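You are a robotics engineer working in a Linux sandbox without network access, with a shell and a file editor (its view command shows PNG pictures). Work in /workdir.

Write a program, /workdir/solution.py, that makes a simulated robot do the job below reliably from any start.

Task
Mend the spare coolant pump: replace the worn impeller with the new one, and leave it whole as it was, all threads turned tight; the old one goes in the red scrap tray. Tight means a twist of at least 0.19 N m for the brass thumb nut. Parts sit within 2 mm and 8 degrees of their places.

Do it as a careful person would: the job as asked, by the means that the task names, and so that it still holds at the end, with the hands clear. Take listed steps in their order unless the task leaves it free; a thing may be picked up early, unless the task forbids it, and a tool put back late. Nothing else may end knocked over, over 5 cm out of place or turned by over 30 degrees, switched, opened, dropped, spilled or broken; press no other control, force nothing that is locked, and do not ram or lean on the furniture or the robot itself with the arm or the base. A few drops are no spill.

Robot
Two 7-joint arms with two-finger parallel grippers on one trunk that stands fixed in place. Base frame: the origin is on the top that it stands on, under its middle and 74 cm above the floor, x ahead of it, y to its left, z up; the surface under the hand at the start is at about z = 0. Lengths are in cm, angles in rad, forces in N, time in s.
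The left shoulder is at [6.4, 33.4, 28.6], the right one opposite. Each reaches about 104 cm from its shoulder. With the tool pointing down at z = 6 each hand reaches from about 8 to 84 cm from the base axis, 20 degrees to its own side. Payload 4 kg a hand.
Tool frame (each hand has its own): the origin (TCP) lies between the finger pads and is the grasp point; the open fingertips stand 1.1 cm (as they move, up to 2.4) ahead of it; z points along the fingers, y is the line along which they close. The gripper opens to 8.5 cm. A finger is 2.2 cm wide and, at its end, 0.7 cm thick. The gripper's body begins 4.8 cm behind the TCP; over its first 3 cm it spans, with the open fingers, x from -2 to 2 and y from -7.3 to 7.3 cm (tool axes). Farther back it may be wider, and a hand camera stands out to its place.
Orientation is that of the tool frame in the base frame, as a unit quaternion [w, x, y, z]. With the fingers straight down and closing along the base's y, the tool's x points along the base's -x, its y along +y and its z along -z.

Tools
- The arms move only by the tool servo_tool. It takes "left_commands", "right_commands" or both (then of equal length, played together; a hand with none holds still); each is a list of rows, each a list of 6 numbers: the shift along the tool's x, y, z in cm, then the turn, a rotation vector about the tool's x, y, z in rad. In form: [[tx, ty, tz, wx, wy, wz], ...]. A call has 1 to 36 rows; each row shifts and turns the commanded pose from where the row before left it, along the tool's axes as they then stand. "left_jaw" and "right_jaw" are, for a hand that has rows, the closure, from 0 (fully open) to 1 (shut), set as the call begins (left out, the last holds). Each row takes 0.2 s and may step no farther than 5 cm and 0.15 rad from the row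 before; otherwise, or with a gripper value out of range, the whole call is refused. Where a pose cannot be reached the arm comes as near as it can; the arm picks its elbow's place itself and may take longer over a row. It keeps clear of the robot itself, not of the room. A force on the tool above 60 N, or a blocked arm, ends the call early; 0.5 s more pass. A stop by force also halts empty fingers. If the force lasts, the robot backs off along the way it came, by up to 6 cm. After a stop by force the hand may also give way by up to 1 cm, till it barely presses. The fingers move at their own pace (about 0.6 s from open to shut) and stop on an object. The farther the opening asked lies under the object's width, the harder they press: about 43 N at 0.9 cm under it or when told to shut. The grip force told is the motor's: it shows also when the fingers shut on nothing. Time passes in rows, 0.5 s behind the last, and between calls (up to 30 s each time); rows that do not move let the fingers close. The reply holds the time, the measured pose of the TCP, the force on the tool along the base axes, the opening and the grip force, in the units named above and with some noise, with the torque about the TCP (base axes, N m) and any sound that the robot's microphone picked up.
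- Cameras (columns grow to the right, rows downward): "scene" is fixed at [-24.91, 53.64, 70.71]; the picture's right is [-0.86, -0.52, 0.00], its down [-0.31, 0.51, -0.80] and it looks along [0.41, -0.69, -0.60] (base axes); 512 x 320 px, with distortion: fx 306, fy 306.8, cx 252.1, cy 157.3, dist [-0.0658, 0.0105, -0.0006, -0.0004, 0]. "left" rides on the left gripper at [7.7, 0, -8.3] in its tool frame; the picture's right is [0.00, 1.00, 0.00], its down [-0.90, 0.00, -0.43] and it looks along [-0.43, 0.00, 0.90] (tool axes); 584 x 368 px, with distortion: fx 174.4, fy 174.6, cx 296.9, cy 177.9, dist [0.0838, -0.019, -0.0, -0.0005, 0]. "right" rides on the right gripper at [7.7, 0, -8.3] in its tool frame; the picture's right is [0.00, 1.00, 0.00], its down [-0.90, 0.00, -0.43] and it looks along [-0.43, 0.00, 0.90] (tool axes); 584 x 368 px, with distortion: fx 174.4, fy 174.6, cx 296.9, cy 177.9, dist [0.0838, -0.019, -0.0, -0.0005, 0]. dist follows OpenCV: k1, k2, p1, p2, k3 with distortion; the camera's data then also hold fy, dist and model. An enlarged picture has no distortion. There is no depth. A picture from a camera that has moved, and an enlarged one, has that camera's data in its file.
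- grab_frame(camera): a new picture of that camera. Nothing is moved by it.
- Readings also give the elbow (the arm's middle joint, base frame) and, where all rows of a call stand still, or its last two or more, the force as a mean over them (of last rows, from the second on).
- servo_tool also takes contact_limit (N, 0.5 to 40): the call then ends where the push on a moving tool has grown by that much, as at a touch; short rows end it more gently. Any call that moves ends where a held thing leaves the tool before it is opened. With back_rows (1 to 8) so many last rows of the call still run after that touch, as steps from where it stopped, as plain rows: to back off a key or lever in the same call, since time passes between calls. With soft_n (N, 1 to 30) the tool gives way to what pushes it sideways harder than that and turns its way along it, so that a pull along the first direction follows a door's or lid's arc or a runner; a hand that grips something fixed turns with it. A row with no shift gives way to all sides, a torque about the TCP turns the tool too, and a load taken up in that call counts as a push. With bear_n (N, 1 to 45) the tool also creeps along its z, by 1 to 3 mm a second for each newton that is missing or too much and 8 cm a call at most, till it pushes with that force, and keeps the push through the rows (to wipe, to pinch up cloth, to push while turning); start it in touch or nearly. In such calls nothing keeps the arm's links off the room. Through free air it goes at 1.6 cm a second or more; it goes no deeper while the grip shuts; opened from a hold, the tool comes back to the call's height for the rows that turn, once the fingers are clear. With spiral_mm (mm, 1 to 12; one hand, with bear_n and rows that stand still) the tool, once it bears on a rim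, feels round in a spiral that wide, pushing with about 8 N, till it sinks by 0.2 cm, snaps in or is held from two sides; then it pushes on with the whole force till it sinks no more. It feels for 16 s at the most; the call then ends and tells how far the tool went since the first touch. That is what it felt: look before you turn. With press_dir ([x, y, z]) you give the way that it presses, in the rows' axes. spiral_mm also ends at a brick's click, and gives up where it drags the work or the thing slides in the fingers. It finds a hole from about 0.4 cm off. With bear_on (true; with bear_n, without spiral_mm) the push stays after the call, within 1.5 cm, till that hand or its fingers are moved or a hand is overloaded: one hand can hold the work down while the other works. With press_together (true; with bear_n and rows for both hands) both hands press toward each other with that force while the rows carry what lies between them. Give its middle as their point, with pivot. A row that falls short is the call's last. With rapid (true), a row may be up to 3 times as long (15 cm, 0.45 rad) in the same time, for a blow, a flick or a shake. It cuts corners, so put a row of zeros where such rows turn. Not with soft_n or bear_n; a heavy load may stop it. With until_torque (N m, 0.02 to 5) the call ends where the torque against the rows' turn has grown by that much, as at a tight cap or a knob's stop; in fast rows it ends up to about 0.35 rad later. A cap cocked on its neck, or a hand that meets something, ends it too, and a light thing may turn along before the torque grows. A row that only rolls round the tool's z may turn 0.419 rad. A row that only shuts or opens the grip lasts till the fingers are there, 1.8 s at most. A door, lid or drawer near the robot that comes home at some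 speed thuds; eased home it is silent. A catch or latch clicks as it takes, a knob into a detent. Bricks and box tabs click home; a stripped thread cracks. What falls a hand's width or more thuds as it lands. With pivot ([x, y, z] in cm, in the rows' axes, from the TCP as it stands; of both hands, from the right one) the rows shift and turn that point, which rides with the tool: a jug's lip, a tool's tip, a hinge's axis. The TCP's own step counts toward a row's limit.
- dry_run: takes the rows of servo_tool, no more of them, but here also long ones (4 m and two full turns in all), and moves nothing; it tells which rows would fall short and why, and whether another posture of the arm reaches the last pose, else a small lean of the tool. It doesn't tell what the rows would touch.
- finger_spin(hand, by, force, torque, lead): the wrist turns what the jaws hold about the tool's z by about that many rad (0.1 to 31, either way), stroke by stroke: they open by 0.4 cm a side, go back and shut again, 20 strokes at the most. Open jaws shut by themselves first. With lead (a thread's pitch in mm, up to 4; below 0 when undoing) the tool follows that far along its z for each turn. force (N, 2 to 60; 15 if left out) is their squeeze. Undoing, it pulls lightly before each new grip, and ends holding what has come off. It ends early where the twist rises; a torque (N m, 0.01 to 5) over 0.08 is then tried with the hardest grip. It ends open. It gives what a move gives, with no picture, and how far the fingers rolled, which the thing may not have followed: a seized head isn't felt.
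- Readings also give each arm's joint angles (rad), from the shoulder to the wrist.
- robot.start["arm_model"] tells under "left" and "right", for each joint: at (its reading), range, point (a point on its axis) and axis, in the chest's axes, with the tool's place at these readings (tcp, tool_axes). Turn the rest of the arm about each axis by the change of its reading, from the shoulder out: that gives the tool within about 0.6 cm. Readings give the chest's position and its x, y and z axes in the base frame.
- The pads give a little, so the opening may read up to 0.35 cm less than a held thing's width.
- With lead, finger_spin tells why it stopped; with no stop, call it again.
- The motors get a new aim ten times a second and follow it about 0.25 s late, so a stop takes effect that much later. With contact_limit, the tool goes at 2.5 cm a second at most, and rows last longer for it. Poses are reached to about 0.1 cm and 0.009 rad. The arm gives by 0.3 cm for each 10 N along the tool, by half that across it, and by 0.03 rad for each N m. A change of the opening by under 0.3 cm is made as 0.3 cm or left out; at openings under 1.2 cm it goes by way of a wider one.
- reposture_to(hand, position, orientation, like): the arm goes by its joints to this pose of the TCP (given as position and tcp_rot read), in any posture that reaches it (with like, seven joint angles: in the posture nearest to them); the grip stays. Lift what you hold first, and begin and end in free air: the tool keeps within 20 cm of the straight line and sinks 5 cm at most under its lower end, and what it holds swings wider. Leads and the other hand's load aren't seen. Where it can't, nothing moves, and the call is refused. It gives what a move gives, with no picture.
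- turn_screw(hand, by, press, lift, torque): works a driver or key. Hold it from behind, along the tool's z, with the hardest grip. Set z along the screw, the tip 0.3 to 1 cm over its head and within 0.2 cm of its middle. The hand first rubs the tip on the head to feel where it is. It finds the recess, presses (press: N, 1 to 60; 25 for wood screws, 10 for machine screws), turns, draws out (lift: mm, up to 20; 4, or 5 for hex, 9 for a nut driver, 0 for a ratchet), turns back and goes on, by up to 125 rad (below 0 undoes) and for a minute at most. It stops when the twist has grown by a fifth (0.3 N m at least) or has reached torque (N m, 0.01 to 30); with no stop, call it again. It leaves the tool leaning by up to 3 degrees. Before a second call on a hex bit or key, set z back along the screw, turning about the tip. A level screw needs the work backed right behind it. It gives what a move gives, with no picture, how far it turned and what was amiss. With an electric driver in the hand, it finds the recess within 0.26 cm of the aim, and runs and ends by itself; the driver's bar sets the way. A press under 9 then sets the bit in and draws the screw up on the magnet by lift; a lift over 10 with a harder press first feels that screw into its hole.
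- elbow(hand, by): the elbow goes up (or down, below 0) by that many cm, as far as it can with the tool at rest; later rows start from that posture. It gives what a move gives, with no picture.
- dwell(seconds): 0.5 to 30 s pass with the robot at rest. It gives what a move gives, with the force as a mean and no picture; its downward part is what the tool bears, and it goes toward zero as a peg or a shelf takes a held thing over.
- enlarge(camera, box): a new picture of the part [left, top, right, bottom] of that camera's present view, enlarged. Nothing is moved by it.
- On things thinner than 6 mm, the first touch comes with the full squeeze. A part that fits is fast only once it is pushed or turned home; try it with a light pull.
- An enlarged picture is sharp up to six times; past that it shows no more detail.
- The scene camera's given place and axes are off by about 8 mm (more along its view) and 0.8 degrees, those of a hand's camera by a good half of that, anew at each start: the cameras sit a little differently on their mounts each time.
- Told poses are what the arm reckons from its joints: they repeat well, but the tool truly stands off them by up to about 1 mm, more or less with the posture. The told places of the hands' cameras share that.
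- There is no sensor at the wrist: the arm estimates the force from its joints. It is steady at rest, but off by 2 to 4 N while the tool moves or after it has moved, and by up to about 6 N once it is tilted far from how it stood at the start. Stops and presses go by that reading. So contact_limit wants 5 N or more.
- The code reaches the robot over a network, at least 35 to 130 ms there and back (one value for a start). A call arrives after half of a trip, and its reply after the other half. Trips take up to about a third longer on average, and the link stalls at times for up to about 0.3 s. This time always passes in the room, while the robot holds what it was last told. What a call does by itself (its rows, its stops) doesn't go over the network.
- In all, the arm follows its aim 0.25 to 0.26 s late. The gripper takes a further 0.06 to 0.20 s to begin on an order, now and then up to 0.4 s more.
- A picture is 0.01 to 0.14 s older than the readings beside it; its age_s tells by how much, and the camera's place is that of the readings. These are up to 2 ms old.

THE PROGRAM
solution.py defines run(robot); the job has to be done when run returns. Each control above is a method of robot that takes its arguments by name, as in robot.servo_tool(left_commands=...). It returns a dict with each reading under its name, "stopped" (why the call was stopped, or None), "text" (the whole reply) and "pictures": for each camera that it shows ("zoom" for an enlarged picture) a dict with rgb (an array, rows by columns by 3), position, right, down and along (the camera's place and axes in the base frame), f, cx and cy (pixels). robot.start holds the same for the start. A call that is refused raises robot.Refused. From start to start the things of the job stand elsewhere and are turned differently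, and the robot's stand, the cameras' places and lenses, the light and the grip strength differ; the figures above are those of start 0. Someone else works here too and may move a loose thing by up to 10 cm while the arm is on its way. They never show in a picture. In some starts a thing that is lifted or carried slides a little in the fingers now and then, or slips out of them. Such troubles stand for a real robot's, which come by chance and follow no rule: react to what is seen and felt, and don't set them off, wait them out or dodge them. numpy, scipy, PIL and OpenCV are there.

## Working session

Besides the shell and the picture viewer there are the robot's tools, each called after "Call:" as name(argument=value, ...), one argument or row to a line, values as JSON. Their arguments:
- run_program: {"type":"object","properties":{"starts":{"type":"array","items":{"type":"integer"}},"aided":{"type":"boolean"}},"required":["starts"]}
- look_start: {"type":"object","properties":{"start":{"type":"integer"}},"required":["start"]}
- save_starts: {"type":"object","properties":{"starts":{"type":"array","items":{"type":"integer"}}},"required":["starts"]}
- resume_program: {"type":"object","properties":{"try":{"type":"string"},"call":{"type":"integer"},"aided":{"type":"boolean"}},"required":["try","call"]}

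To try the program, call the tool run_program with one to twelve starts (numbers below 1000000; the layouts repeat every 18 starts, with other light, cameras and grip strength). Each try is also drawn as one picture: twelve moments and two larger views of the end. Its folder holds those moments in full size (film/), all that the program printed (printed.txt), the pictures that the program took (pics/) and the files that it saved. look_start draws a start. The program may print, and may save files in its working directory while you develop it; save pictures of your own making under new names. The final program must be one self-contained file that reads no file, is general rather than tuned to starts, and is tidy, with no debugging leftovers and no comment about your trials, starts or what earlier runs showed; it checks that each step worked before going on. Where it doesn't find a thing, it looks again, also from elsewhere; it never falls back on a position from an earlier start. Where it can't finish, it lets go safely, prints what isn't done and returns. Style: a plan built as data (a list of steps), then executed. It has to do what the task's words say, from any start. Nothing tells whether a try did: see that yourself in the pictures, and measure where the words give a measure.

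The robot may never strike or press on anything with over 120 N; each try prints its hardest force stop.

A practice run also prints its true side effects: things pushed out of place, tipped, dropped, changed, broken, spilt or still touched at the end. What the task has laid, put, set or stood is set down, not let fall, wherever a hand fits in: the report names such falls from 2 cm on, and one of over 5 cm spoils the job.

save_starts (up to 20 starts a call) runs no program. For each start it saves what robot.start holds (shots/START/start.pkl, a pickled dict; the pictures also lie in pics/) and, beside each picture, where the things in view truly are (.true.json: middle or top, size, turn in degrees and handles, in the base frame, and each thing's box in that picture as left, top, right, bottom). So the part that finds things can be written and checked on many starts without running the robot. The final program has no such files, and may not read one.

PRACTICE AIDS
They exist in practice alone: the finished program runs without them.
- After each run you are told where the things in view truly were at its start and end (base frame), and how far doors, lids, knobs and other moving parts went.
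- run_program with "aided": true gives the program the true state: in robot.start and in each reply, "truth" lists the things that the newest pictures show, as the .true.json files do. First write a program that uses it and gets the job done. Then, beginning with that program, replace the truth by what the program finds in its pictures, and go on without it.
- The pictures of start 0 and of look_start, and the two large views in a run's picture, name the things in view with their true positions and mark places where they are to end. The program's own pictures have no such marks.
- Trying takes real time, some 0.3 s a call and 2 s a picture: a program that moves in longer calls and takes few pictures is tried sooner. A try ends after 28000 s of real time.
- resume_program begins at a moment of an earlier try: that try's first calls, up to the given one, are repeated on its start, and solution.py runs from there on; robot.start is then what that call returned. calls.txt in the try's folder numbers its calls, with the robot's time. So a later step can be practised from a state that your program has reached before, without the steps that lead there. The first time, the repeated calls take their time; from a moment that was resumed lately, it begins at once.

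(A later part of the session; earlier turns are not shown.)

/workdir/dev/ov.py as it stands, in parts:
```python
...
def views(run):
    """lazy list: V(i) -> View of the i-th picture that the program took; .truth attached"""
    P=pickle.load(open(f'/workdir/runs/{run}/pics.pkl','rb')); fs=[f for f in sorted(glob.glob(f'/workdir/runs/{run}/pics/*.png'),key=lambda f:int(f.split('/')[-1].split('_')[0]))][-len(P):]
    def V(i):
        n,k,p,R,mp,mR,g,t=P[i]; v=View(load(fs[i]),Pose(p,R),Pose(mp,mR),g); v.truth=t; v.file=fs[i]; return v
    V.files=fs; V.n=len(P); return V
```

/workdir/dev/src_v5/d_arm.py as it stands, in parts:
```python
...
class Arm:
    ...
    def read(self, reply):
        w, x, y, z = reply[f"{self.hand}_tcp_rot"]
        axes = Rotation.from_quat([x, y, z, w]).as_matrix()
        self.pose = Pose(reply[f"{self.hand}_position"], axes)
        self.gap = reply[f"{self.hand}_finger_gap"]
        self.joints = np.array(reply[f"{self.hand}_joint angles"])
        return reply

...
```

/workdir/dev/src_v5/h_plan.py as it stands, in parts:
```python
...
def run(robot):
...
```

```bash
cd /workdir; cat src/c_vision.py; cat dev/build.py; cat dev/l2.sh; cat dev/wrap.py
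```

```text
# ------------------------------------------------------------------------------------ vision

class Lens:
    """The geometry of a picture that is taken from the pose camera."""

    def __init__(self, picture, camera):
        self.camera = camera
        self.focal = np.array([picture["f"], picture.get("fy", picture["f"])])
        self.middle = np.array([picture["cx"], picture["cy"]])
        self.bend = np.array(picture.get("dist", [0, 0]))[:2]
        self.size = np.array(np.shape(picture["rgb"])[1::-1])

    def stretch(self, flat):
        r2 = np.minimum((flat ** 2).sum(-1, keepdims=True), 4.5)
        return 1 + self.bend[0] * r2 + self.bend[1] * r2 ** 2

    def project(self, points):
        local = (np.asarray(points, float) - self.camera.p) @ self.camera.R
        flat = local[..., :2] / np.maximum(local[..., 2:], 0.05)
        return flat * self.stretch(flat) * self.focal + self.middle

    def pixels_per_cm(self, point):
        return self.focal[0] / max((point - self.camera.p) @ self.camera.R[:, 2], 1.0)

    def on_level(self, pixels, z):
        """Where the rays through these pixels meet the height z."""
        bent = flat = (np.asarray(pixels, float) - self.middle) / self.focal
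        for _ in range(8):
            flat = bent / self.stretch(flat)
        rays = flat @ self.camera.R[:, :2].T + self.camera.R[:, 2]
        return self.camera.p + rays * (z - self.camera.p[2]) / np.minimum(rays[..., 2:], -0.05)


class View(Lens):
    """A hand camera's picture, without the part of it that the gripper hides."""

    def __init__(self, picture, tool, mount, gap):
        super().__init__(picture, tool * mount)
        self.tool, self.rgb = tool, np.asarray(picture["rgb"])
        self.open = np.ones(self.rgb.shape[:2], np.uint8)
        for corners in finger_boxes(gap):
            self.blank(self.open, tool(corners))
        sharp, soft = (cv2.GaussianBlur(np.float32(self.rgb), (0, 0), s) for s in (0.9, 4.0))
        opponents = np.float32([[0.33, 1, 0.5], [0.33, -1, 0.5], [0.33, 0, -1]])
        self.slopes = [cv2.Sobel(sharp, -1, *d, scale=0.125) / (soft + 20) @ opponents
                       for d in ((1, 0), (0, 1))]

    @staticmethod
    def sample(image, pixels):
        grid = np.float32(pixels).reshape(-1, pixels.shape[-2], 2)
        values = cv2.remap(image, grid, None, cv2.INTER_LINEAR)
        return values.reshape(pixels.shape[:-1] + image.shape[2:])

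    def shows(self, pixels):
        return self.sample(np.float32(self.open), pixels) > 0.99

    def trace(self, edges, pose):
        """A model's edge points in view, with their pixels and their normals in the picture."""
        model = edges(pose.inverse()(self.camera.p))
        pixels = self.project(pose(model[:, :3]))
        along = self.project(pose(model[:, :3] + 0.01 * model[:, 3:])) - pixels
        normals = along[:, ::-1] * [1, -1] / (length(along)[:, None] + 1e-9)
        return model[:, :3], pixels, normals

    def contrast(self, pixels, normals):
        """How strong an edge with these normals is at these pixels."""
        du, dv = (self.sample(slope, pixels) for slope in self.slopes)
        nu, nv = normals[..., :1], normals[..., 1:]
        return np.maximum(length(du * nu + dv * nv) - 0.7 * length(du * nv - dv * nu), 0)

    def edge_maps(self, blur):
        """For each of twelve directions, how surely such an edge passes near each pixel."""
        du, dv = self.slopes
        near, maps = np.ones((int(blur / 2 + 0.5) * 2 + 1,) * 2, np.uint8), []
        for nu, nv, _ in heading(np.arange(12) * np.pi / 12).astype(np.float32):
            strength = length(du * nu + dv * nv) - 1.5 * length(du * nv - dv * nu)
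            strength = np.tanh(np.maximum(strength, 0) / 0.02) * self.open
            maps.append(np.pad(cv2.dilate(strength, near), 1))
        return np.array(maps)

    def scores(self, maps, edges, pose, shifts):
        points, _, normals = self.trace(edges, pose)
        bins = np.round(bearing(normals.T) * 12 / np.pi).astype(int) % 12
        pixels = self.project(pose(points) + shifts[:, None])
        pixels = np.clip(np.round(pixels) + 1, 0, self.size + 1).astype(int)
        return maps[bins, pixels[..., 1], pixels[..., 0]].mean(1)

    def match(self, edges, pose, span):
        """For each edge point in view, the picture's edge within span pixels and its weight."""
        points, pixels, normals = self.trace(edges, pose)
        seen = self.shows(pixels)
        seen[0] |= not seen.any()
        points, pixels, normals = points[seen], pixels[seen], normals[seen]
        offsets = np.arange(-span - 0.5, span + 0.6, 0.5)
        profile = self.contrast(pixels[:, None] + offsets[:, None] * normals[:, None],
                                normals[:, None])
        before, here, after = profile[:, :-2], profile[:, 1:-1], profile[:, 2:]
        merit = np.tanh(here / 0.03) * (here >= before) * (here > after)
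        rows = np.arange(len(points))
        best = rows, (merit * np.exp(-0.5 * (offsets[1:-1] / span) ** 2)).argmax(1)
        bend = np.minimum(before[best] - 2 * here[best] + after[best], -1e-6)
        offset = offsets[1:-1][best[1]] + np.clip((before[best] - after[best]) / (4 * bend), -1, 1)
        weight = np.clip((here[best] - 0.004) / 0.01, 0, 1) * (merit[best] > 0)
        return points, pixels + offset[:, None] * normals, normals, weight, seen.mean()

    def misfit(self, matches, pose):
        points, pixels, normals = matches[:3]
        return ((self.project(pose(points)) - pixels) * normals).sum(1)

    def chroma(self):
        tone = np.log(cv2.GaussianBlur(np.float32(self.rgb), (0, 0), 0.9) + 4)
        return tone[..., :2] - tone[..., 1:]

    def colours(self, wood):
        """Masks of the colours that matter, judged against the bench's wood."""
        red, yellow = np.moveaxis(self.chroma() - wood, -1, 0)
        masks = {"wood": (np.abs(red) < 0.07) & (yellow > -0.1) & (yellow < 0.13),
                 "brass": (yellow > 0.2) & (red > -0.12) & (red < 0.4),
                 "red": (red > 0.33) & (yellow < 0.2),
                 "green": (red < -0.19) & (yellow > -0.1),
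                 "grey": (yellow < -0.1) & (red < 0),
                 "brown": (red > 0.06) & (red < 0.33) & (yellow < 0.05)}
        light = self.rgb[..., 1] > 0.8 * np.median(np.append(self.rgb[masks["wood"], 1], 128))
        masks["white"] = masks["grey"] & light
        return {name: mask & (self.open > 0) for name, mask in masks.items()}

    def share_of(self, colour, wood, points):
        """The share of these points that show a colour."""
        return self.sample(np.float32(self.colours(wood)[colour]), self.project(points)).mean()

    def blobs(self, mask, z):
        """Middle (at the height z) and area in square cm of each patch of a mask."""
        _, _, stats, middles = cv2.connectedComponentsWithStats(np.uint8(mask))
        places = self.on_level(middles[1:], z)
        return [(place, count / self.pixels_per_cm(place) ** 2)
                for place, count in zip(places, stats[1:, cv2.CC_STAT_AREA])]

    def clear_of(self, solids, margin):
        """A mask of the open pixels that none of the solids hides."""
        mask, rim = self.open.copy(), heading(np.arange(12) * np.pi / 6)
        for ax, ay, bx, by, radius, top in solids:
            ends = box([0], [0], np.linspace(0, min(top, self.camera.p[2] - 3), 5))
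            ends = np.vstack([ends + [ax, ay, 0], ends + [bx, by, 0]])
            self.blank(mask, (ends[:, None] + (radius + margin) * rim).reshape(-1, 3))
        return mask

    def blank(self, mask, points):
        cv2.fillConvexPoly(mask, cv2.convexHull(np.int32(self.project(points))), 0)


def search(views, edges, guesses, reach, step, keep=3):
    """The poses that match the views best among all level shifts of the guesses."""
    maps = [view.edge_maps(view.pixels_per_cm(guesses[0].p) * step) for view in views]
    ticks = np.arange(-reach, reach + step / 2, step)
    shifts, found = box(ticks, ticks, [0]), []
    for guess in guesses:
        scores = sum(view.scores(m, edges, guess, shifts) for view, m in zip(views, maps))
        for _ in range(3):
            best = scores.argmax()
            found.append((scores[best], guess.shifted(shifts[best])))
            scores[length(shifts - shifts[best]) < 2.5 * step] = 0
    return [pose for _, pose in sorted(found, key=lambda f: -f[0])[:keep]]


def refine(views, edges, guess, slack):
    """Fit a pose to the views; slack is how far it may be off, along and about its own axes.

    Returns the pose and the share of the model's edges that the pictures confirm.
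    """
    def posed(x):
        return guess * Pose(x[:3] * slack[:3], turn(x[3:] * slack[3:]))

    x = np.zeros(6)
    for progress in np.linspace(0, 1, 7):
        rows, support = [], 0
        for view in views:
            wide = max(3.0, 0.1 * view.pixels_per_cm(guess.p))
            span = wide ** (1 - progress) * 2.0 ** progress
            *matches, weight, share = view.match(edges, posed(x), span)
            error = view.misfit(matches, posed(x))
            slopes = [(view.misfit(matches, posed(x + 0.01 * e)) - error) / 0.01 for e in np.eye(6)]
            rows.append(np.array([error, weight, 0 * error + 0.35 * span, *slopes]))
            support += (weight * (np.abs(error) < max(1, 0.3 * wide))).mean() * min(1, share / 0.55)
        error, weight, scale, *slopes = np.hstack(rows)
        slopes, change = np.array(slopes), np.zeros(6)
        for _ in range(4):
            pull = slopes * weight / (1 + ((error + change @ slopes) / scale) ** 2)
            change = -np.linalg.solve(pull @ slopes.T + 2 * np.eye(6), pull @ error + 2 * x)
        x = x + change
    return posed(x), support / len(views)


def locate(views, edges, guesses, reach, slack):
    rough = search(views, edges, guesses, reach, max(0.08, reach / 22))
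    return max((refine(views, edges, pose, slack) for pose in rough), key=lambda fit: fit[1])


def any_way_up(views, part, middles):
    """Locate a part in any attitude, with its middle near one of these places."""
    def merit(fit):
        pose, support = fit
        sunk = pose([0 * UP, part.height * UP])[:, 2].min() < -0.15
        on_its_hub = part.period and pose.tilt > 2 * TOPPLED
        return support - 0.15 * sunk - 0.2 * on_its_hub

    most = 45 if part.name == "cover" else 180
    attitudes = [turn(tilt * heading(side)) for tilt in np.arange(0, most + 1, 15) * DEG
                 for side in np.linspace(0, 2 * np.pi, int(22 * np.sin(tilt)) + 2)[1:]]
    guesses = [Pose(middle - axes[:, 2] * part.height / 2, axes)
               for axes in attitudes for middle in middles]
    reach, slack = 0.5 + 0.4 * part.radius, (1, 1, 1, 0.3, 0.3, 0.05)
    fits = [refine(views, part.outline, pose, slack)
            for pose in search(views, part.outline, guesses, reach, reach / 8, keep=20)]
    pose, _ = max(fits, key=merit)
    if part.period and pose.tilt < TOPPLED:
        yaws = part.pose.yaw - pose.yaw + np.arange(-part.period / 2, part.period / 2, 0.04)
        guesses = [pose * upright([0, 0, 0], yaw) for yaw in yaws]
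        pose, _ = locate(views, part.edges, guesses, 0.16, slack)
        return refine(views, part.edges_at(pose), pose, (1, 1, 1, 0.01, 0.01, 0.05))
    return refine(views, part.outline, pose, slack)
"""build.py final | dev [stop] | resume RUN STEP [stop] [prelude.py]"""
import sys,glob,base64,pickle,zlib
src=''.join(open(f).read() for f in sorted(glob.glob('/workdir/src/*.py')))
a=sys.argv[1:]
pre=''.join(open(x).read() for x in a if x.endswith('.py')); a=[x for x in a if not x.endswith('.py')]
if a[0]=='dev': src+=f'\nRESUME=None;STOP={a[1] if len(a)>1 else 99}\n'+open('/workdir/dev/wrap.py').read()+pre
if a[0]=='resume':
    b=open(glob.glob(f'/workdir/runs/{a[1]}/**/state{a[2]}.bin',recursive=True)[0],'rb').read()
    print('call',pickle.loads(zlib.decompress(b))['n'])
    src+=f'\nRESUME={base64.b64encode(b)!r};STOP={a[3] if len(a)>3 else 99}\n'+open('/workdir/dev/wrap.py').read()+pre
compile(src,'solution.py','exec'); open('/workdir/solution.py','w').write(src)
# l2.sh RUN PATTERN BEFORE AFTER: compact log excerpt; runs of dry lines are cut to the first
grep -v "enlarge\|grab_frame" /workdir/runs/$1/log.txt | sed 's/  */ /g; s/ servo//; s/F \[[^]]*\]//; s/dry \([0-9]*\) .*(row/dry \1 (row/' | awk '/ dry /{if(d++)next} !/ dry /{if(d>1)print "   (" d " dry)"; d=0} {print}' | grep -m1 -B$3 -A$4 "$2" | cut -c1-${W:-150}

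# ======== dev wrapper (not part of the final program)
import sys, pickle, base64, zlib, traceback, time
np.set_printoptions(precision=2, suppress=True, linewidth=200)
LOG=[]
def log(*a): LOG.append(' '.join(str(x) for x in a))
def ps(p): return 'None' if p is None else f'{p.p} y{p.yaw/DEG:.1f} t{min(p.tilt,np.pi-p.tilt)/DEG:.1f}'
class Shim:
    def __init__(s, robot, start, n=0):
        s._r=robot; s.start=start; s.Refused=robot.Refused; s.truth=[]; s.n=n; s.t=0; s.pics=[]; s.job=None
    def __getattr__(s,n):
        f=getattr(s._r,n)
        def g(**k):
            try: r=f(**k)
            except s.Refused as e:
                s.n+=1; log(f'  #{s.n} {n} REFUSED',str(e)[:200]); raise
            s.n+=1; s.t=r.get('clock',s.t); h=k.get('hand') or ('left' if 'left_commands' in k else 'right' if 'right_commands' in k else s.job.arm.hand)
            if r.get('truth'): s.truth=r['truth']
            if n=='dry_run':
                if 'fall short' in r['text']: log(f'  #{s.n} dry',len(k[h+'_commands']),r['text'][-170:])
            elif n in('enlarge','grab_frame'):
                A=s.job.arm; s.pics.append((s.n,n,A.pose.p,A.pose.R,A.mount.p,A.mount.R,A.gap,s.truth)); log(f'  #{s.n} {n} pic{len(s.pics)-1}')
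            elif n!='dwell':
                w,x,y,z=r[h+'_tcp_rot']; P=Pose(r[h+'_position'],Rotation.from_quat([x,y,z,w]).as_matrix())
                ex=[l[:110] for l in r['text'].split('\n') if not l.startswith(('left','right','chest','clock','head'))]
                log(f'  #{s.n} t{s.t} {n[:5]} {h[0]}',len(k.get(h+'_commands',[])),ps(P),'F',np.array(r[h+'_ft_force']),'g',r[h+'_finger_gap'],round(r[h+'_finger_force']),'e%.0f'%r[h+'_elbow'][2],ex or '')
            return r
        return g
TN={'near nut':'brass thumb nut','far nut':'brass thumb nut','cover':'pump cover','cap':'white shaft cap'}
def tr(job,name): return [(t.get('centre',t.get('top')),t['yaw'],t.get('tilt')) for t in job.arm.robot.truth if t['name']==TN.get(name,name)]
def after(cls,name,fn):
    f=getattr(cls,name)
    def g(s,*a,**k):
        r=f(s,*a,**k)
        try: fn(s,r,*a)
        except Exception as e: log('HOOK',name,e)
        return r
    setattr(cls,name,g)
_locate=locate
def locate(v,e,g,*a):
    r=_locate(v,e,g,*a); log('    locate',getattr(e,'__name__','?'),ps(r[0]),'sup %.2f'%r[1],'d',r[0].p-g[0].p); return r
_any=any_way_up
def any_way_up(v,p,m):
    r=_any(v,p,m); log('    any',len(v),p.name,r[0]([0,0,p.height/2]),'t%.0f sup %.2f'%(r[0].tilt/DEG,r[1])); return r
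after(Workplace,'examine',lambda s,r,p,pl:log('    examine',p.name,pl,'->',r and f'{r([0,0,p.height/2])} t{r.tilt/DEG:.0f} b{bearing(r.R[:,2])/DEG:.0f}','true',tr(s,p.name)))
after(Workplace,'inspect',lambda s,r,p,*a:log('    inspect',p.name,ps(r),'true',tr(s,p.name)))
def _route(s,r,g,t):
    if r and s.load:
        P=np.array([s.pump.inverse()((p*s.held).p) for p in [s.arm.pose,*r]]); d=np.diff(P,axis=0); keep=length(d)>.05; d=d[keep]; P=np.vstack([P[:1],P[1:][keep]]); u=d/length(d)[:,None]
        c=[0]+[k+1 for k in range(len(u)-1) if u[k]@u[k+1]<.995]+[len(P)-1]
        log('    carry',s.load.name,'%.0f'%length(d).sum(),*['(%.0f,%.0f,%.0f)'%tuple(P[k]) for k in c],'rows',len(r))
after(Workplace,'route',_route)
after(Job,'measure_load',lambda s,r,*a:log('    held',r,ps(s.held),'true',tr(s,s.load.name)))
after(Workplace,'calibrate',lambda s,r:log('    calib',ps(s.pump),s.arm.mount.p,'true',tr(s,'cover'),'strangers',len(s.strangers)))
_print=print
NOWHERE=[]
def print(*a):
    _print(*a); log('!!',*a)
    e=sys.exc_info()[1]
    if e is not None and not isinstance(e,Trouble): log(traceback.format_exc()); raise RuntimeError('bug, see log')
    if 'nowhere' in str(a):
        NOWHERE.append(1)
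        if len(NOWHERE)==2: raise RuntimeError('cut short')
def freeze(job,k):
    R=job.arm.robot
    def enc(v):
        if isinstance(v,Pose): return ('Pose',v.p,v.R)
        return v
    st={k_:v for k_,v in R.start.items() if k_!='pictures'}; st['pictures']={c:dict(p,rgb=np.zeros_like(p['rgb'])) for c,p in R.start['pictures'].items()}
    D=lambda o,skip:{a:enc(v) for a,v in vars(o).items() if a not in skip and type(v).__name__!='function'}
    return zlib.compress(pickle.dumps(dict(k=k,n=R.n,start=st,hand=job.arm.hand,arms=[D(a,('robot','picture')) for a in job.arms],bench=D(job.bench,('cells',)),
        parts={n:dict(pose=enc(p.pose),lost=p.lost,tumbled=p.tumbled) for n,p in job.parts.items()},job=D(job,('arms','arm','other','parts','bench','load','robot','dice','move')))))
def run(robot):
    k0=0
    if RESUME:
        S=pickle.loads(zlib.decompress(base64.b64decode(RESUME))); R=Shim(robot,S['start'],S['n']); job=Job(R); k0=S['k']
        def put(o,d):
            for a,v in d.items(): setattr(o,a,Pose(*v[1:]) if isinstance(v,tuple) and v and isinstance(v[0],str) and v[0]=='Pose' else v)
        for a,d in zip(job.arms,S['arms']): put(a,d)
        job.arm,job.other=sorted(job.arms,key=lambda a:a.hand!=S['hand']); put(job.bench,S['bench']); put(job,S['job'])
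        for n,d in S['parts'].items(): put(job.parts[n],d)
    else:
        R=Shim(robot,robot.start); job=Job(R)
    R.job=job
    try:
        if 'prelude' in globals(): prelude(job)
        for k in range(k0,min(STOP,len(PLAN))):
            open(f'state{k}.bin','wb').write(freeze(job,k)); log(f'== step {k} {PLAN[k][0]} at call {R.n} t {R.t} cpu {time.process_time():.0f}')
            if not carry_out(job,*PLAN[k]): print('GAVE UP at',k); break
        else:
            open(f'state{STOP}.bin','wb').write(freeze(job,STOP)); print('done')
    except RuntimeError as e: _print('DEV STOP',e)
    except Exception: log(traceback.format_exc()); _print('CRASH, see log')
    open('log.txt','w').write('\n'.join(LOG)+'\n'); pickle.dump(R.pics,open('pics.pkl','wb'))
```

```bash
cd /workdir; ls runs/048_start16; grep -n "!!\|== step" runs/048_start16/log.txt | cut -c1-140; sed -n '1,5p' runs/048_start16/calls.txt | cut -c1-200
```

```text
calls.txt
film
film.png
log.txt
pics
pics.pkl
printed.txt
solution.py
state0.bin
state1.bin
state10.bin
state11.bin
state12.bin
state13.bin
state2.bin
state3.bin
state4.bin
state5.bin
state6.bin
state7.bin
state8.bin
state9.bin
1:== step 0 find the pump at call 0 t 0 cpu 0
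9:== step 1 find the scrap tray and what else is on the bench at call 6 t 13.7 cpu 3
14:== step 2 measure the pump's place at call 10 t 14.7 cpu 4
37:== step 3 find the new impeller at call 38 t 43.6 cpu 9
43:== step 4 unscrew the near nut at call 43 t 50.9 cpu 10
80:== step 5 unscrew the far nut at call 82 t 171.2 cpu 12
126:== step 6 lift off the cover at call 130 t 303.4 cpu 15
143:== step 7 pull off the shaft cap at call 145 t 327.1 cpu 17
153:!! INJECT cap [ 2.6 -5.3 14.4]
155:!! pull off the shaft cap: the cap slipped out of the fingers
171:!! pull off the shaft cap: the fingers did not close on the cap
231:== step 8 put the worn impeller in the scrap tray at call 242 t 516.3 cpu 106
241:!! INJECT worn impeller [-5.9 -1.1 14.4]
243:!! put the worn impeller in the scrap tray: the worn impeller slipped out of the fingers
259:!! put the worn impeller in the scrap tray: the fingers did not close on the worn impeller
301:!! put the worn impeller in the scrap tray: the fingers did not close on the worn impeller
407:== step 9 fit the new impeller at call 437 t 952.1 cpu 304
525:!! INJECT new impeller [  5.3 -10.5  10.5]
527:!! fit the new impeller: the new impeller slipped out of the fingers
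631:== step 10 put on the shaft cap at call 656 t 1080.3 cpu 331
718:== step 11 press the shaft cap home at call 740 t 1106.8 cpu 333
782:== step 12 put on the cover at call 802 t 1122.8 cpu 335
1313:== step 13 screw the far nut tight at call 1330 t 1218.7 cpu 347
1569:!! screw the far nut tight: the arm finds no way there
1741:!! screw the far nut tight: there is no room to turn the far nut
1798:!! screw the far nut tight: there is no room to turn the far nut
1815:!! screw the far nut tight: there is no room to turn the far nut
1852:!! screw the far nut tight: there is no room to turn the far nut
1901:!! screw the far nut tight: there is no room to turn the far nut
1988:!! screw the far nut tight: there is no room to turn the far nut
2035:!! screw the far nut tight: there is no room to turn the far nut
2036:!! GAVE UP at 13
1 0.1 s dry_run
2 6.1 s servo_tool
3 6.2 s grab_frame
4 7.3 s dwell
5 7.4 s enlarge
```

```bash
cd /workdir; grep -n "!!\|== step" runs/048_start5/log.txt | cut -c1-140; grep -n "!!\|== step" runs/048_start21/log.txt | cut -c1-140;  grep -n "!!\|== step" runs/048_start12/log.txt | cut -c1-140
```

```text
1:== step 0 find the pump at call 0 t 0 cpu 0
9:== step 1 find the scrap tray and what else is on the bench at call 6 t 13.5 cpu 3
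14:== step 2 measure the pump's place at call 10 t 14.5 cpu 4
37:== step 3 find the new impeller at call 38 t 43.8 cpu 9
43:== step 4 unscrew the near nut at call 43 t 51.2 cpu 11
73:!! INJECT near nut [-10.1   1.6  12.8]
75:!! unscrew the near nut: the near nut slipped out of the fingers
88:== step 5 unscrew the far nut at call 92 t 180.6 cpu 27
125:== step 6 lift off the cover at call 131 t 316.5 cpu 30
142:== step 7 pull off the shaft cap at call 146 t 344.1 cpu 32
152:!! INJECT cap [-8.3  4.5 13.6]
154:!! pull off the shaft cap: the cap slipped out of the fingers
211:!! pull off the shaft cap: the fingers did not close on the cap
285:== step 8 put the worn impeller in the scrap tray at call 312 t 706.4 cpu 151
312:== step 9 fit the new impeller at call 335 t 747.4 cpu 155
333:== step 10 put on the shaft cap at call 353 t 774.5 cpu 156
353:== step 11 press the shaft cap home at call 370 t 796.7 cpu 156
365:== step 12 put on the cover at call 380 t 808.9 cpu 157
385:== step 13 screw the far nut tight at call 397 t 831.5 cpu 158
395:!! INJECT far nut [ 9.5  3.2 12. ]
397:!! screw the far nut tight: the far nut slipped out of the fingers
959:!! screw the far nut tight: the far nut is nowhere to be seen
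1406:!! screw the far nut tight: the far nut is nowhere to be seen
1:== step 0 find the pump at call 0 t 0 cpu 0
9:== step 1 find the scrap tray and what else is on the bench at call 6 t 12.6 cpu 3
14:== step 2 measure the pump's place at call 10 t 13.6 cpu 4
37:== step 3 find the new impeller at call 38 t 42.4 cpu 9
43:== step 4 unscrew the near nut at call 43 t 49.8 cpu 10
80:== step 5 unscrew the far nut at call 82 t 169.9 cpu 13
117:== step 6 lift off the cover at call 121 t 293.8 cpu 16
134:== step 7 pull off the shaft cap at call 136 t 319.6 cpu 18
144:!! INJECT cap [-6.   6.5 14.4]
146:!! pull off the shaft cap: the cap slipped out of the fingers
185:!! pull off the shaft cap: the cap slipped out of the fingers
218:== step 8 put the worn impeller in the scrap tray at call 231 t 505.6 cpu 85
228:!! INJECT worn impeller [-11.5   4.7  13.4]
230:!! put the worn impeller in the scrap tray: the worn impeller slipped out of the fingers
273:== step 9 fit the new impeller at call 285 t 613.8 cpu 135
294:== step 10 put on the shaft cap at call 303 t 655.9 cpu 136
304:!! INJECT cap [ 0.9  6.8 14.4]
306:!! put on the shaft cap: the cap slipped out of the fingers
486:!! put on the shaft cap: the cap is nowhere to be seen
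572:!! put on the shaft cap: the arm finds no way there
575:!! put on the shaft cap: the arm finds no way there
578:!! put on the shaft cap: the arm finds no way there
581:!! put on the shaft cap: the arm finds no way there
584:!! put on the shaft cap: the arm finds no way there
585:!! put on the shaft cap: the arm finds no way there
586:!! GAVE UP at 10
1:== step 0 find the pump at call 0 t 0 cpu 0
9:== step 1 find the scrap tray and what else is on the bench at call 6 t 13.3 cpu 3
14:== step 2 measure the pump's place at call 10 t 14.3 cpu 4
39:== step 3 find the new impeller at call 40 t 43.3 cpu 9
45:== step 4 unscrew the near nut at call 45 t 51.4 cpu 10
75:!! INJECT near nut [-9.1 -2.2 14. ]
77:!! unscrew the near nut: the near nut slipped out of the fingers
93:!! unscrew the near nut: the fingers did not close on the near nut
106:== step 5 unscrew the far nut at call 113 t 228.0 cpu 47
179:== step 6 lift off the cover at call 188 t 451.3 cpu 50
196:== step 7 pull off the shaft cap at call 203 t 475.2 cpu 52
213:== step 8 put the worn impeller in the scrap tray at call 218 t 501.5 cpu 54
223:!! INJECT worn impeller [-7.9 -1.6 14.4]
225:!! put the worn impeller in the scrap tray: the worn impeller slipped out of the fingers
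282:!! put the worn impeller in the scrap tray: the worn impeller is nowhere to be seen
338:!! put the worn impeller in the scrap tray: the worn impeller is nowhere to be seen
```

```bash
cd /workdir; W=170 sh dev/l2.sh 048_start5 "INJECT far nut" 3 95
```

```text
 #404 t843.7 l 3 [ 19.5 -20.97 3.73] y-149.9 t0.2  g 2.45 46 e53 
 carry far nut 19 (11,8,1) (11,8,5) (9,1,14) (6,-0,14) rows 22
 #406 t848.1 l 18 [ 14.37 -19.5 14.69] y-40.6 t0.4  g 2.45 46 e62 
!! INJECT far nut [ 9.5 3.2 12. ]
 #407 t849.2 l 2 [ 13.63 -19.31 15.64] y-25.7 t0.4  g 3.43 0 e62 ['heard: thud']
!! screw the far nut tight: the far nut slipped out of the fingers
 #408 t850.4 l 1 [ 13.66 -19.36 15.6 ] y-25.5 t0.3  g 4.72 0 e62 
 #409 t852.9 l 10 [ 13.68 -19.35 20.64] y-25.7 t0.5  g 4.72 0 e63 
 #411 t855.2 l 6 [ 13.63 -19.31 27.01] y-0.2 t0.3  g 4.72 0 e64 
 any 1 far nut [ 14.75 -17.08 1.36] t39 sup 0.72
 #416 t860.7 l 7 [17.34 -8.58 15.25] y0.2 t0.3  g 4.72 0 e66 
 #420 t866.6 l 19 [17.36 -8.53 15.17] y-105.0 t0.1  g 4.72 0 e66 
 any 2 far nut [ 14.71 -17.27 1.26] t153 sup 0.67
 examine far nut [ 14.57 -17.13 0.5 ] -> [ 14.71 -17.27 1.26] t153 b89 true [([13.3, 0.6, 0.8], 39.0, 0), ([14.7, -17.3, 1.2], 12.0, 153)]
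 #424 t888.6 l 15 [ 14.97 -18.23 6.95] y-76.6 t15.1  g 3.71 0 e54 
 #425 t891.0 l 9 [ 14.95 -18.24 3.11] y-76.7 t14.9  g 3.71 0 e52 
 #426 t892.1 l 1 [ 14.97 -18.26 3.09] y-76.7 t14.9  g 2.45 46 e52 
 #427 t893.3 l 3 [ 14.9 -18.32 4.18] y-76.7 t14.9  g 2.45 46 e52 
 carry far nut 11 (8,3,3) (8,3,7) (14,7,6) (14,7,6) rows 10
 #429 t900.2 l 19 [ 18.16 -24.04 7.71] y-17.0 t11.6  g 2.45 46 e57 
 #431 t905.9 l 26 [ 18.24 -24.05 3.01] y-17.0 t11.6  g 2.45 45 e55 ['stopped in row 25 (left hand): the force on the tool changed by as much as was asked; the commanded p
 #432 t906.9 l 1 [ 18.24 -24.05 3.01] y-17.0 t11.6  g 3.71 0 e55 
 #433 t908.0 l 3 [ 18.22 -24.02 7.04] y-17.0 t11.6  g 3.71 0 e57 
 #435 t911.0 l 9 [ 18.12 -24.14 27.05] y-0.3 t0.4  g 3.71 0 e61 
 any 1 far nut [ 18.23 -24.03 0.74] t2 sup 0.85
 #439 dry 20 (row 18: the arm would meet the other arm; short by 0.4 cm and 0.14 rad; another posture of the arm reaches the last pose)
 #441 t919.7 l 22 [ 18.16 -23.99 9.57] y-120.0 t0.1  g 3.71 0 e56 
 #445 t921.9 l 1 [ 18.18 -23.93 9.56] y-120.0 t0.2  g 3.71 0 e56 
 any 2 far nut [ 18.26 -24.06 0.73] t177 sup 0.83
 examine far nut [ 18.15 -23.91 0.5 ] -> [ 18.26 -24.06 0.73] t177 b-53 true [([13.3, 0.6, 0.8], 39.0, 0), ([18.2, -24.0, 0.8], 73.0, 180)]
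 #448 dry 10 (row 1: the arm would meet the other arm; short by 6.9 cm and 0.0 rad; another posture of the arm reaches the last pose)
 #450 t945.5 l 23 [ 18.46 -24.56 6.73] y-67.4 t22.8  g 3.71 0 e42 
 #451 t947.8 l 9 [ 18.46 -24.55 2.76] y-67.5 t22.3  g 3.71 0 e40 
 #452 t949.0 l 1 [ 18.45 -24.55 2.76] y-67.5 t22.3  g 2.48 46 e40 
 #453 t950.2 l 3 [ 18.44 -24.62 3.77] y-67.5 t22.2  g 2.48 45 e41 
 carry far nut 65 (14,7,2) (2,5,20) (-10,9,27) (-7,29,6) rows 26
 #455 t961.5 l 35 [40.65 -2.38 7.6 ] y82.6 t25.1  g 2.48 46 e62 
 #457 t967.3 l 26 [40.65 -2.5 2.75] y82.5 t24.9  g 2.48 46 e59 ['stopped in row 25 (left hand): the force on the tool changed by as much as was asked; the commanded pose 
 #458 t968.3 l 1 [40.64 -2.49 2.74] y82.5 t24.9  g 3.74 0 e59 
 #459 t969.5 l 3 [40.62 -2.42 6.77] y82.5 t24.9  g 3.74 0 e61 
 #461 t974.2 l 18 [40.56 -3.04 27.02] y0.0 t0.1  g 3.74 0 e66 
 any 1 far nut [40.6 -3.09 0.99] t179 sup 0.73
 #466 t980.8 l 12 [40.59 -3.01 9.44] y44.7 t0.1  g 3.74 0 e61 
 #470 t986.2 l 16 [36.46 -2.43 11.72] y-15.1 t0.2  g 3.74 0 e64 
 any 2 far nut [40.55 -3.13 0.73] t177 sup 0.86
 examine far nut [40.6 -3.05 0.5 ] -> [40.55 -3.13 0.73] t177 b116 true [([13.3, 0.6, 0.8], 39.0, 0), ([40.6, -3.1, 0.8], -136.0, 180)]
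 #474 t1008.4 l 26 [40.23 -1.68 6.31] y-79.0 t60.4  g 3.74 0 e42 
 #475 t1010.8 l 9 [40.21 -1.58 2.29] y-78.9 t60.3  g 3.74 0 e38 
 #476 t1011.9 l 1 [40.22 -1.58 2.3 ] y-78.9 t60.3  g 2.45 46 e38 
 #477 t1013.1 l 3 [40.26 -1.57 3.3 ] y-78.9 t60.3  g 2.45 46 e39 
 carry far nut 16 (-7,29,2) (-7,29,6) (-16,23,6) (-16,23,6) rows 13
 #479 t1021.2 l 25 [34.52 5.96 7.67] y-0.7 t27.4  g 2.45 46 e56 
 #481 t1026.9 l 26 [34.56 5.99 2.93] y-0.6 t27.4  g 2.45 46 e53 ['stopped in row 25 (left hand): the force on the tool changed by as much as was asked; the commanded pose
 #482 t1027.9 l 1 [34.56 5.98 2.92] y-0.6 t27.4  g 3.71 0 e53 
 #483 t1029.0 l 3 [34.55 5.95 6.91] y-0.7 t27.3  g 3.71 0 e55 
 #485 t1032.1 l 10 [33.79 5.93 26.97] y-0.0 t0.4  g 3.71 0 e69 
 any 1 far nut [33.25 6.25 1.47] t88 sup 0.68
 #490 t1037.8 l 8 [33.04 6.26 9.47] y14.7 t0.3  g 3.71 0 e64 
 #494 t1044.2 l 21 [33.03 6.26 9.45] y-74.9 t0.1  g 3.71 0 e65 
 any 2 far nut [33.2 6.19 1.22] t89 sup 0.77
 examine far nut [32.99 6.25 0.5 ] -> [33.2 6.19 1.22] t89 b179 true [([13.3, 0.6, 0.8], 39.0, 0), ([33.3, 6.2, 1.3], -91.0, 90)]
 #497 dry 13 (row 12: joint 7 at its end (1 is at the shoulder); short by 6.2 cm and 0.0 rad; another posture of the arm reaches the last pose)
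 #499 t1066.5 l 30 [31.53 6.27 6.57] y-1.7 t60.3  g 3.71 0 e31 
 #500 t1068.8 l 9 [31.46 6.21 2.65] y-1.8 t60.2  g 3.71 0 e29 
 #501 t1069.8 l 1 [31.49 6.23 2.65] y-1.7 t60.1  g 2.48 46 e29 
 #502 t1071.0 l 3 [31.52 6.22 3.72] y-1.8 t60.2  g 2.48 45 e30 
 #503 dry 18 (row 2: the arm would meet the robot's body; short by 1.8 cm and 0.105 rad; another posture of the arm reaches the last pose)
   (8 dry)
 carry far nut 59 (-16,23,2) (-16,23,16) (9,6,19) (14,7,5) rows 15
 #512 t1081.8 l 27 [ 18.84 -22.78 7.35] y56.1 t29.5  g 2.48 45 e59 
 #514 t1087.7 l 26 [ 18.75 -22.89 2.69] y56.1 t29.5  g 2.48 45 e56 ['stopped in row 26 (left hand): the force on the tool changed by as much as was asked; the commanded p
 #515 t1088.8 l 1 [ 18.74 -22.91 2.68] y56.1 t29.5  g 3.71 0 e56 
 #516 t1090.0 l 3 [ 18.77 -22.91 6.71] y56.0 t29.3  g 3.74 0 e59 
 #518 t1094.3 l 16 [ 17.77 -24.13 26.94] y-0.2 t0.4  g 3.74 0 e61 
 any 1 far nut [ 17.68 -24.09 0.61] t14 sup 0.92
 #522 dry 20 (row 17: the arm would meet the other arm; short by 0.2 cm and 0.07 rad; another posture of the arm reaches the last pose)
   (3 dry)
 #526 t1103.2 l 22 [ 17.82 -24.07 9.41] y-120.0 t0.4  g 3.74 0 e56 
 #530 t1105.4 l 1 [ 17.82 -24.01 9.52] y-120.0 t0.3  g 3.74 0 e56 
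 any 2 far nut [ 17.74 -24.41 1.49] t1 sup 0.86
 examine far nut [ 17.83 -24.03 0.5 ] -> [ 17.74 -24.41 1.49] t1 b69 true [([13.3, 0.6, 0.8], 39.0, 0), ([18.0, -24.0, 0.8], -60.0, 0)]
 #533 dry 11 (row 1: the arm would meet the other arm; short by 7.3 cm and 0.0 rad; another posture of the arm reaches the last pose)
 #535 t1127.2 l 16 [ 17.68 -24.48 7.5 ] y-66.3 t0.3  g 3.74 0 e56 
 #536 t1129.5 l 9 [ 17.74 -24.4 3.39] y-66.3 t0.1  g 3.71 0 e54 
 #537 t1130.5 l 1 [ 17.76 -24.39 3.42] y-66.3 t0.1  g 2.45 46 e54 
 #538 t1131.7 l 3 [ 17.76 -24.35 4.36] y-66.3 t0.2  g 2.45 45 e54 
 carry far nut 11 (14,7,2) (14,7,5) (21,10,5) rows 11
 #540 t1137.3 l 12 [ 21.02 -31.49 7.49] y-126.1 t0.1  g 2.45 46 e49 
 #542 t1142.4 l 26 [ 21.03 -31.59 3.43] y-126.4 t0.5  g 2.45 46 e47 ['stopped in row 22 (left hand): the force on the tool changed by as much as was asked; the commanded 
 #543 t1143.4 l 1 [ 21.03 -31.59 3.42] y-126.4 t0.5  g 3.71 0 e47 
 #544 t1144.5 l 3 [ 21. -31.48 7.44] y-126.4 t0.5  g 3.71 0 e49 
 #545 dry 20 (row 1: the arm would meet the other arm; short by 11.0 cm and 0.0 rad; another posture of the arm reaches the last pose)
   (444 dry)
!! screw the far nut tight: the far nut is nowhere to be seen
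 #989 t1205.8 l 1 [ 21.01 -31.5 7.44] y-126.4 t0.5  g 5.04 0 e49 
 #990 t1207.8 l 11 [ 20.98 -31.59 10.1 ] y-126.4 t0.5  g 5.04 0 e50 
 #991 dry 20 (row 1: the arm would meet the other arm; short by 10.9 cm and 0.0 rad; another posture of the arm reaches the last pose)
   (444 dry)
!! screw the far nut tight: the far nut is nowhere to be seen
```

```bash
cd /workdir; sed -n '300,590p' runs/048_start21/log.txt | grep "examine\|!!\|any 2" | sed 's/  */ /g' | cut -c1-170 | head -70
```

```text
!! INJECT cap [ 0.9 6.8 14.4]
!! put on the shaft cap: the cap slipped out of the fingers
 examine cap [11.19 -9.99 12.8 ] -> None true []
 examine cap [ 4.66 -18.61 0.47] -> None true []
 examine cap [ 30.22 -48.68 0.47] -> None true []
 any 2 cap [ 13.98 -10.24 0.28] t74 sup 0.47
 examine cap [13.36 -9.72 0.47] -> None true []
 examine cap [11.19 -9.99 12.8 ] -> None true []
 examine cap [ 11.14 -15.77 12.8 ] -> None true []
 examine cap [ 13.46 -18.6 0.47] -> None true []
 examine cap [ 7.41 -13.87 12.8 ] -> None true []
 examine cap [11.19 -9.99 12.8 ] -> None true []
 examine cap [10.32 -6.22 0.47] -> None true []
 any 2 cap [15.77 -4.13 12.34] t91 sup 0.52
 examine cap [14.92 -3.38 12.8 ] -> None true []
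 examine cap [-1.81 4.42 0.47] -> None true []
 examine cap [77.58 29.36 0.47] -> None true []
 examine cap [11.19 -9.99 12.8 ] -> None true []
 examine cap [ 16.3 -15.31 0.47] -> None true []
 examine cap [ 8.96 -11.14 0.47] -> None true []
 any 2 cap [-2.62 -2.65 1.11] t106 sup 0.46
 examine cap [-2.16 -1.99 0.47] -> None true []
 examine cap [ 25.76 -27.54 0.47] -> None true []
 examine cap [ 17.37 -13.07 0.47] -> None true []
 examine cap [11.19 -9.99 12.8 ] -> None true []
 examine cap [17.37 -5.68 0.47] -> None true []
 any 2 cap [16.46 -4.62 1.15] t153 sup 0.39
 examine cap [16.51 -5.33 0.47] -> None true []
 examine cap [ 16.11 -16.43 0.47] -> None true []
 examine cap [11.19 -9.99 12.8 ] -> None true []
 examine cap [18.54 -7.48 12.8 ] -> None true []
 examine cap [14.75 -3.58 0.47] -> None true []
 any 2 cap [ 5.41 -5.5 11.42] t118 sup 0.40
 examine cap [ 7.17 -6.85 12.8 ] -> None true []
 examine cap [4.2 1.53 0.47] -> None true []
 examine cap [11.19 -9.99 12.8 ] -> None true []
 examine cap [15.57 -4.68 0.47] -> None true []
 examine cap [ 4.71 -24.67 0.47] -> None true []
 any 2 cap [ 5.21 42.45 0.11] t90 sup 0.24
 examine cap [ 4.74 42.52 0.47] -> None true []
 examine cap [-5.87 82.05 0.47] -> None true []
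 examine cap [ 15.14 -12.29 12.8 ] -> None true []
 examine cap [ 16.95 -11.32 0.47] -> None true []
 examine cap [14.87 -7.54 12.8 ] -> None true []
 examine cap [11.19 -9.99 12.8 ] -> None true []
 examine cap [11.78 -8.28 0.47] -> None true []
 examine cap [17.56 -9.63 12.8 ] -> None true []
 examine cap [11.19 -9.99 12.8 ] -> None true []
 examine cap [15.36 -3.27 0.47] -> None true []
 examine cap [ 10.21 -17.7 12.8 ] -> None true []
 examine cap [ 6.37 -11.56 0.47] -> None true []
!! put on the shaft cap: the cap is nowhere to be seen
 examine cap [11.19 -9.99 12.8 ] -> None true []
 examine cap [-5.07 40.15 0.47] -> None true []
 examine cap [11.19 -9.99 12.8 ] -> None true []
 examine cap [ 16.91 -16.25 0.47] -> None true []
 examine cap [ 13.6 -17.6 0.47] -> None true []
 examine cap [ 7.53 -14.73 12.8 ] -> None true []
 any 2 cap [ 8.14 -15.76 0.34] t105 sup 0.44
 examine cap [ 7.8 -15.8 0.47] -> None true []
 examine cap [11.19 -9.99 12.8 ] -> None true []
 examine cap [17.36 -6.73 0.47] -> None true []
 examine cap [ 9.07 -6.11 0.47] -> None true []
 examine cap [57.58 36.38 0.47] -> None true []
 examine cap [78.89 29.44 0.47] -> None true []
 examine cap [11.19 -9.99 12.8 ] -> None true []
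 examine cap [ 16.27 -14.99 0.47] -> None true []
 examine cap [ 8.98 -11.25 0.47] -> None true []
 any 2 cap [ 2.02 -7.74 10.99] t118 sup 0.35
 examine cap [ 3.72 -9.65 12.8 ] -> None true []
```

```bash
cd /workdir; sed -n '220,340p' runs/048_start12/log.txt | grep "examine\|!!\|any \|pic" | sed 's/  */ /g' | cut -c1-170 | head -50
```

```text
!! INJECT worn impeller [-7.9 -1.6 14.4]
!! put the worn impeller in the scrap tray: the worn impeller slipped out of the fingers
 #233 grab_frame pic32
 #235 enlarge pic33
 any 1 worn impeller [19.4 0.36 2.05] t75 sup 0.51
 examine worn impeller [18.74 -1. 0.87] -> None true [([17.7, 6.5, 2.6], 54.0, 33)]
 #238 grab_frame pic34
 #240 enlarge pic35
 any 1 worn impeller [19.33 0.58 2.4 ] t89 sup 0.42
 examine worn impeller [18.12 -1.54 0.87] -> None true [([17.7, 6.5, 2.6], 54.0, 33)]
 #243 grab_frame pic36
 #245 enlarge pic37
 any 1 worn impeller [16.95 3.47 5.52] t90 sup 0.44
 examine worn impeller [18.17 2.37 0.87] -> None true [([17.7, 6.5, 2.6], 54.0, 33)]
 #248 grab_frame pic38
 #250 enlarge pic39
 any 1 worn impeller [17.51 4.93 2.58] t35 sup 0.52
 #254 enlarge pic40
 #258 enlarge pic41
 any 2 worn impeller [18.05 5.03 2.49] t104 sup 0.41
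 examine worn impeller [18.07 2.78 0.87] -> None true [([17.7, 6.5, 2.6], 54.0, 33)]
 #261 grab_frame pic42
 #263 enlarge pic43
 any 1 worn impeller [20.94 0.17 4.46] t88 sup 0.46
 examine worn impeller [18.71 -1.72 0.87] -> None true [([17.7, 6.5, 2.6], 54.0, 33)]
 #266 grab_frame pic44
 #268 enlarge pic45
 any 1 worn impeller [18.67 0.39 3.15] t117 sup 0.41
 examine worn impeller [18.54 -1.85 0.87] -> None true [([17.7, 6.5, 2.6], 54.0, 33)]
 #271 grab_frame pic46
 #273 enlarge pic47
 any 1 worn impeller [19.69 -0.19 5.64] t105 sup 0.40
 examine worn impeller [18.74 -0.91 0.87] -> None true [([17.7, 6.5, 2.6], 54.0, 33)]
 #275 enlarge pic48
 any 1 worn impeller [23.1 -7.89 5.19] t90 sup 0.42
 examine worn impeller [22.13 -8.29 0.87] -> None true [([17.7, 6.5, 2.6], 54.0, 33)]
 #278 grab_frame pic49
 #280 enlarge pic50
 any 1 worn impeller [18.93 1.08 3.78] t89 sup 0.56
 examine worn impeller [18.27 -0.83 0.87] -> None true [([17.7, 6.5, 2.6], 54.0, 33)]
 #283 grab_frame pic51
 #285 enlarge pic52
 any 1 worn impeller [17.43 1.8 3.19] t89 sup 0.52
 examine worn impeller [18.28 0.91 0.87] -> None true [([17.7, 6.5, 2.6], 54.0, 33)]
!! put the worn impeller in the scrap tray: the worn impeller is nowhere to be seen
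 #288 grab_frame pic53
 #290 enlarge pic54
 any 1 worn impeller [19.07 1.23 4.41] t75 sup 0.49
 examine worn impeller [18.74 -1.01 0.87] -> None true [([17.7, 6.5, 2.6], 54.0, 33)]
 #293 grab_frame pic55
```

```bash
cd /workdir; ls runs/048_start12/pics | sed -n '60,90p' | tr '\n' ' '; cat dev/mont.py; cat dev/ov.py; cat runs/048_start21/printed.txt | tail -5
```

```text
235_right.png 241_zoom.json 241_zoom.png 248_zoom.json 248_zoom.png 251_right.json 251_right.png 257_zoom.json 257_zoom.png 264_zoom.json 264_zoom.png 272_right.json 272_right.png 274_zoom.json 274_zoom.png 278_right.json 278_right.png 280_zoom.json 280_zoom.png 283_right.json 283_right.png 285_zoom.json 285_zoom.png 288_right.json 288_right.png 290_zoom.json 290_zoom.png 295_zoom.json 295_zoom.png 299_zoom.json 299_zoom.png import sys
from PIL import Image
out=sys.argv[1]; n=int(sys.argv[2]); fs=sys.argv[3:]
ims=[Image.open(f) for f in fs]
w=max(i.width for i in ims); h=max(i.height for i in ims)
M=Image.new('RGB',(w*n,h*((len(ims)+n-1)//n)))
for j,i in enumerate(ims): M.paste(i,((j%n)*w,(j//n)*h))
M.save(out)
import sys,glob; sys.path.insert(0,'/workdir/dev')
from cam import load
from PIL import Image
for f in sorted(glob.glob('/workdir/src/*.py')): exec(open(f).read())
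np.set_printoptions(precision=3, suppress=True, linewidth=170)
Z=lambda r:sorted(glob.glob(f'/workdir/runs/{r}/pics/*zoom.png'))
def overlay(v,edges,pose,size=(560,400),txt='',pad=12):
    _,px,_=v.trace(edges,pose); lo=np.maximum(px.min(0)-pad,0); hi=np.minimum(px.max(0)+pad,v.size)
    s=min(np.array(size)/np.maximum(hi-lo,10)); c=(lo+hi)/2; M=np.array([[s,0,size[0]/2-s*c[0]],[0,s,size[1]/2-s*c[1]]])
    im=cv2.warpAffine(v.rgb,M,size,flags=cv2.INTER_CUBIC); im=(255*(im/255.)**.7).astype(np.uint8)
    for p,ok in zip(px@M[:,:2].T+M[:,2],v.shows(px)): cv2.circle(im,(int(round(p[0])),int(round(p[1]))),1,(255,0,0) if ok else (0,0,255),-1)
    cv2.putText(im,txt,(3,14),0,.45,(0,255,255),1)
    return im
def sheet(ims,n,out='/tmp/m.png'):
    ims=list(ims)+[np.zeros_like(ims[0])]*(-len(ims)%n)
    Image.fromarray(np.vstack([np.hstack(ims[i:i+n]) for i in range(0,len(ims),n)])).save(out)
import pickle
def views(run):
    """lazy list: V(i) -> View of the i-th picture that the program took; .truth attached"""
    P=pickle.load(open(f'/workdir/runs/{run}/pics.pkl','rb')); fs=[f for f in sorted(glob.glob(f'/workdir/runs/{run}/pics/*.png'),key=lambda f:int(f.split('/')[-1].split('_')[0]))][-len(P):]
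    def V(i):
        n,k,p,R,mp,mR,g,t=P[i]; v=View(load(fs[i]),Pose(p,R),Pose(mp,mR),g); v.truth=t; v.file=fs[i]; return v
    V.files=fs; V.n=len(P); return V
put on the shaft cap: the arm finds no way there
put on the shaft cap: the arm finds no way there
put on the shaft cap: the arm finds no way there
put on the shaft cap: the arm finds no way there
GAVE UP at 10
```

View /workdir/runs/048_start21/film.png

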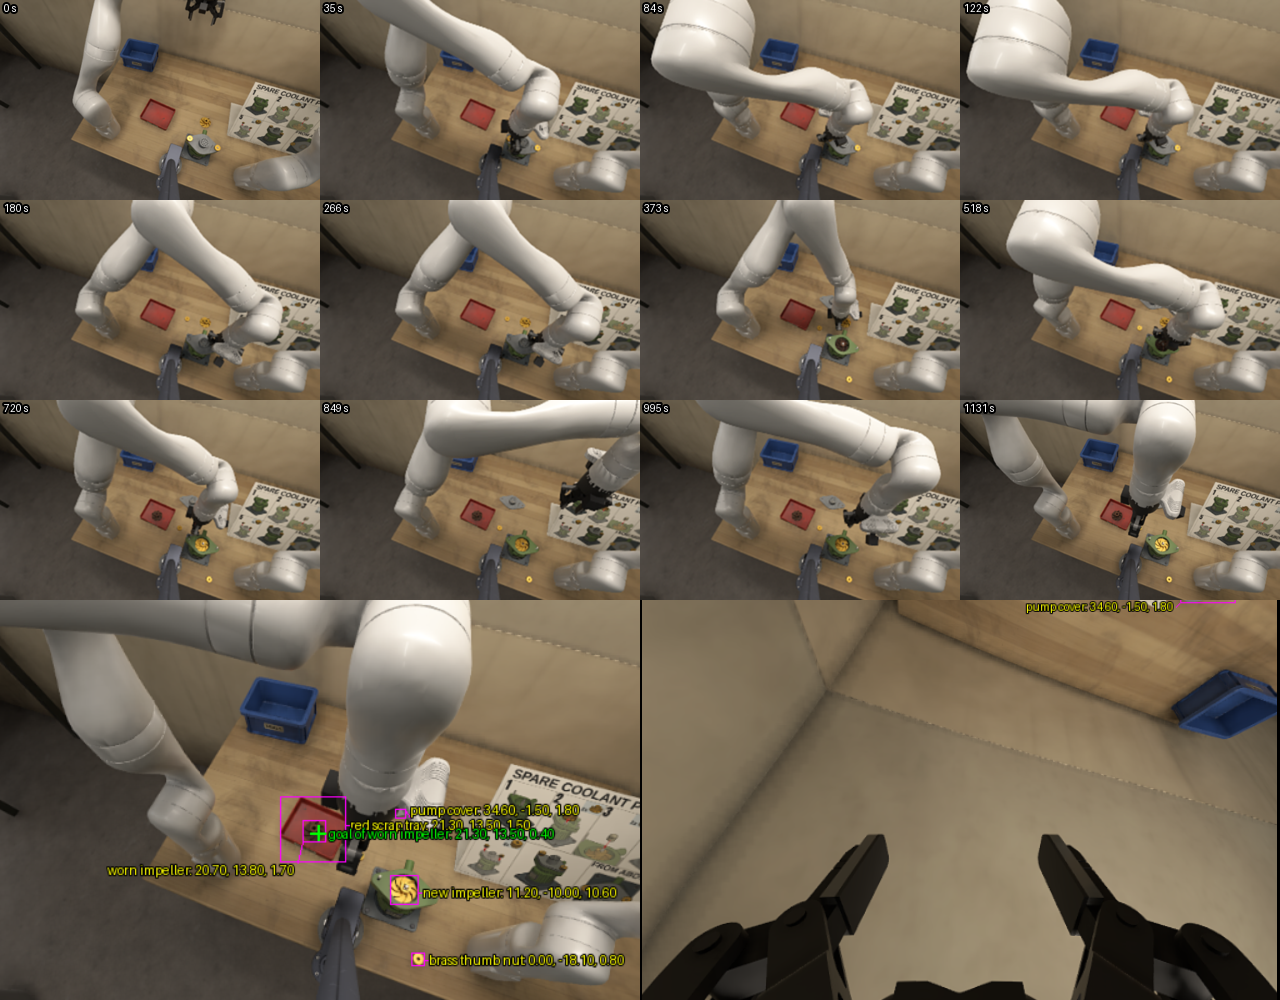

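```bash
cd /workdir; python3 - <<'E'
exec(open('dev/ov.py').read())
V=views('048_start12')
import subprocess
subprocess.run(['python3','dev/mont.py','/tmp/m.png','2']+[V.files[i] for i in (32,38,39,40)])
E
```

```text
(no output)
```

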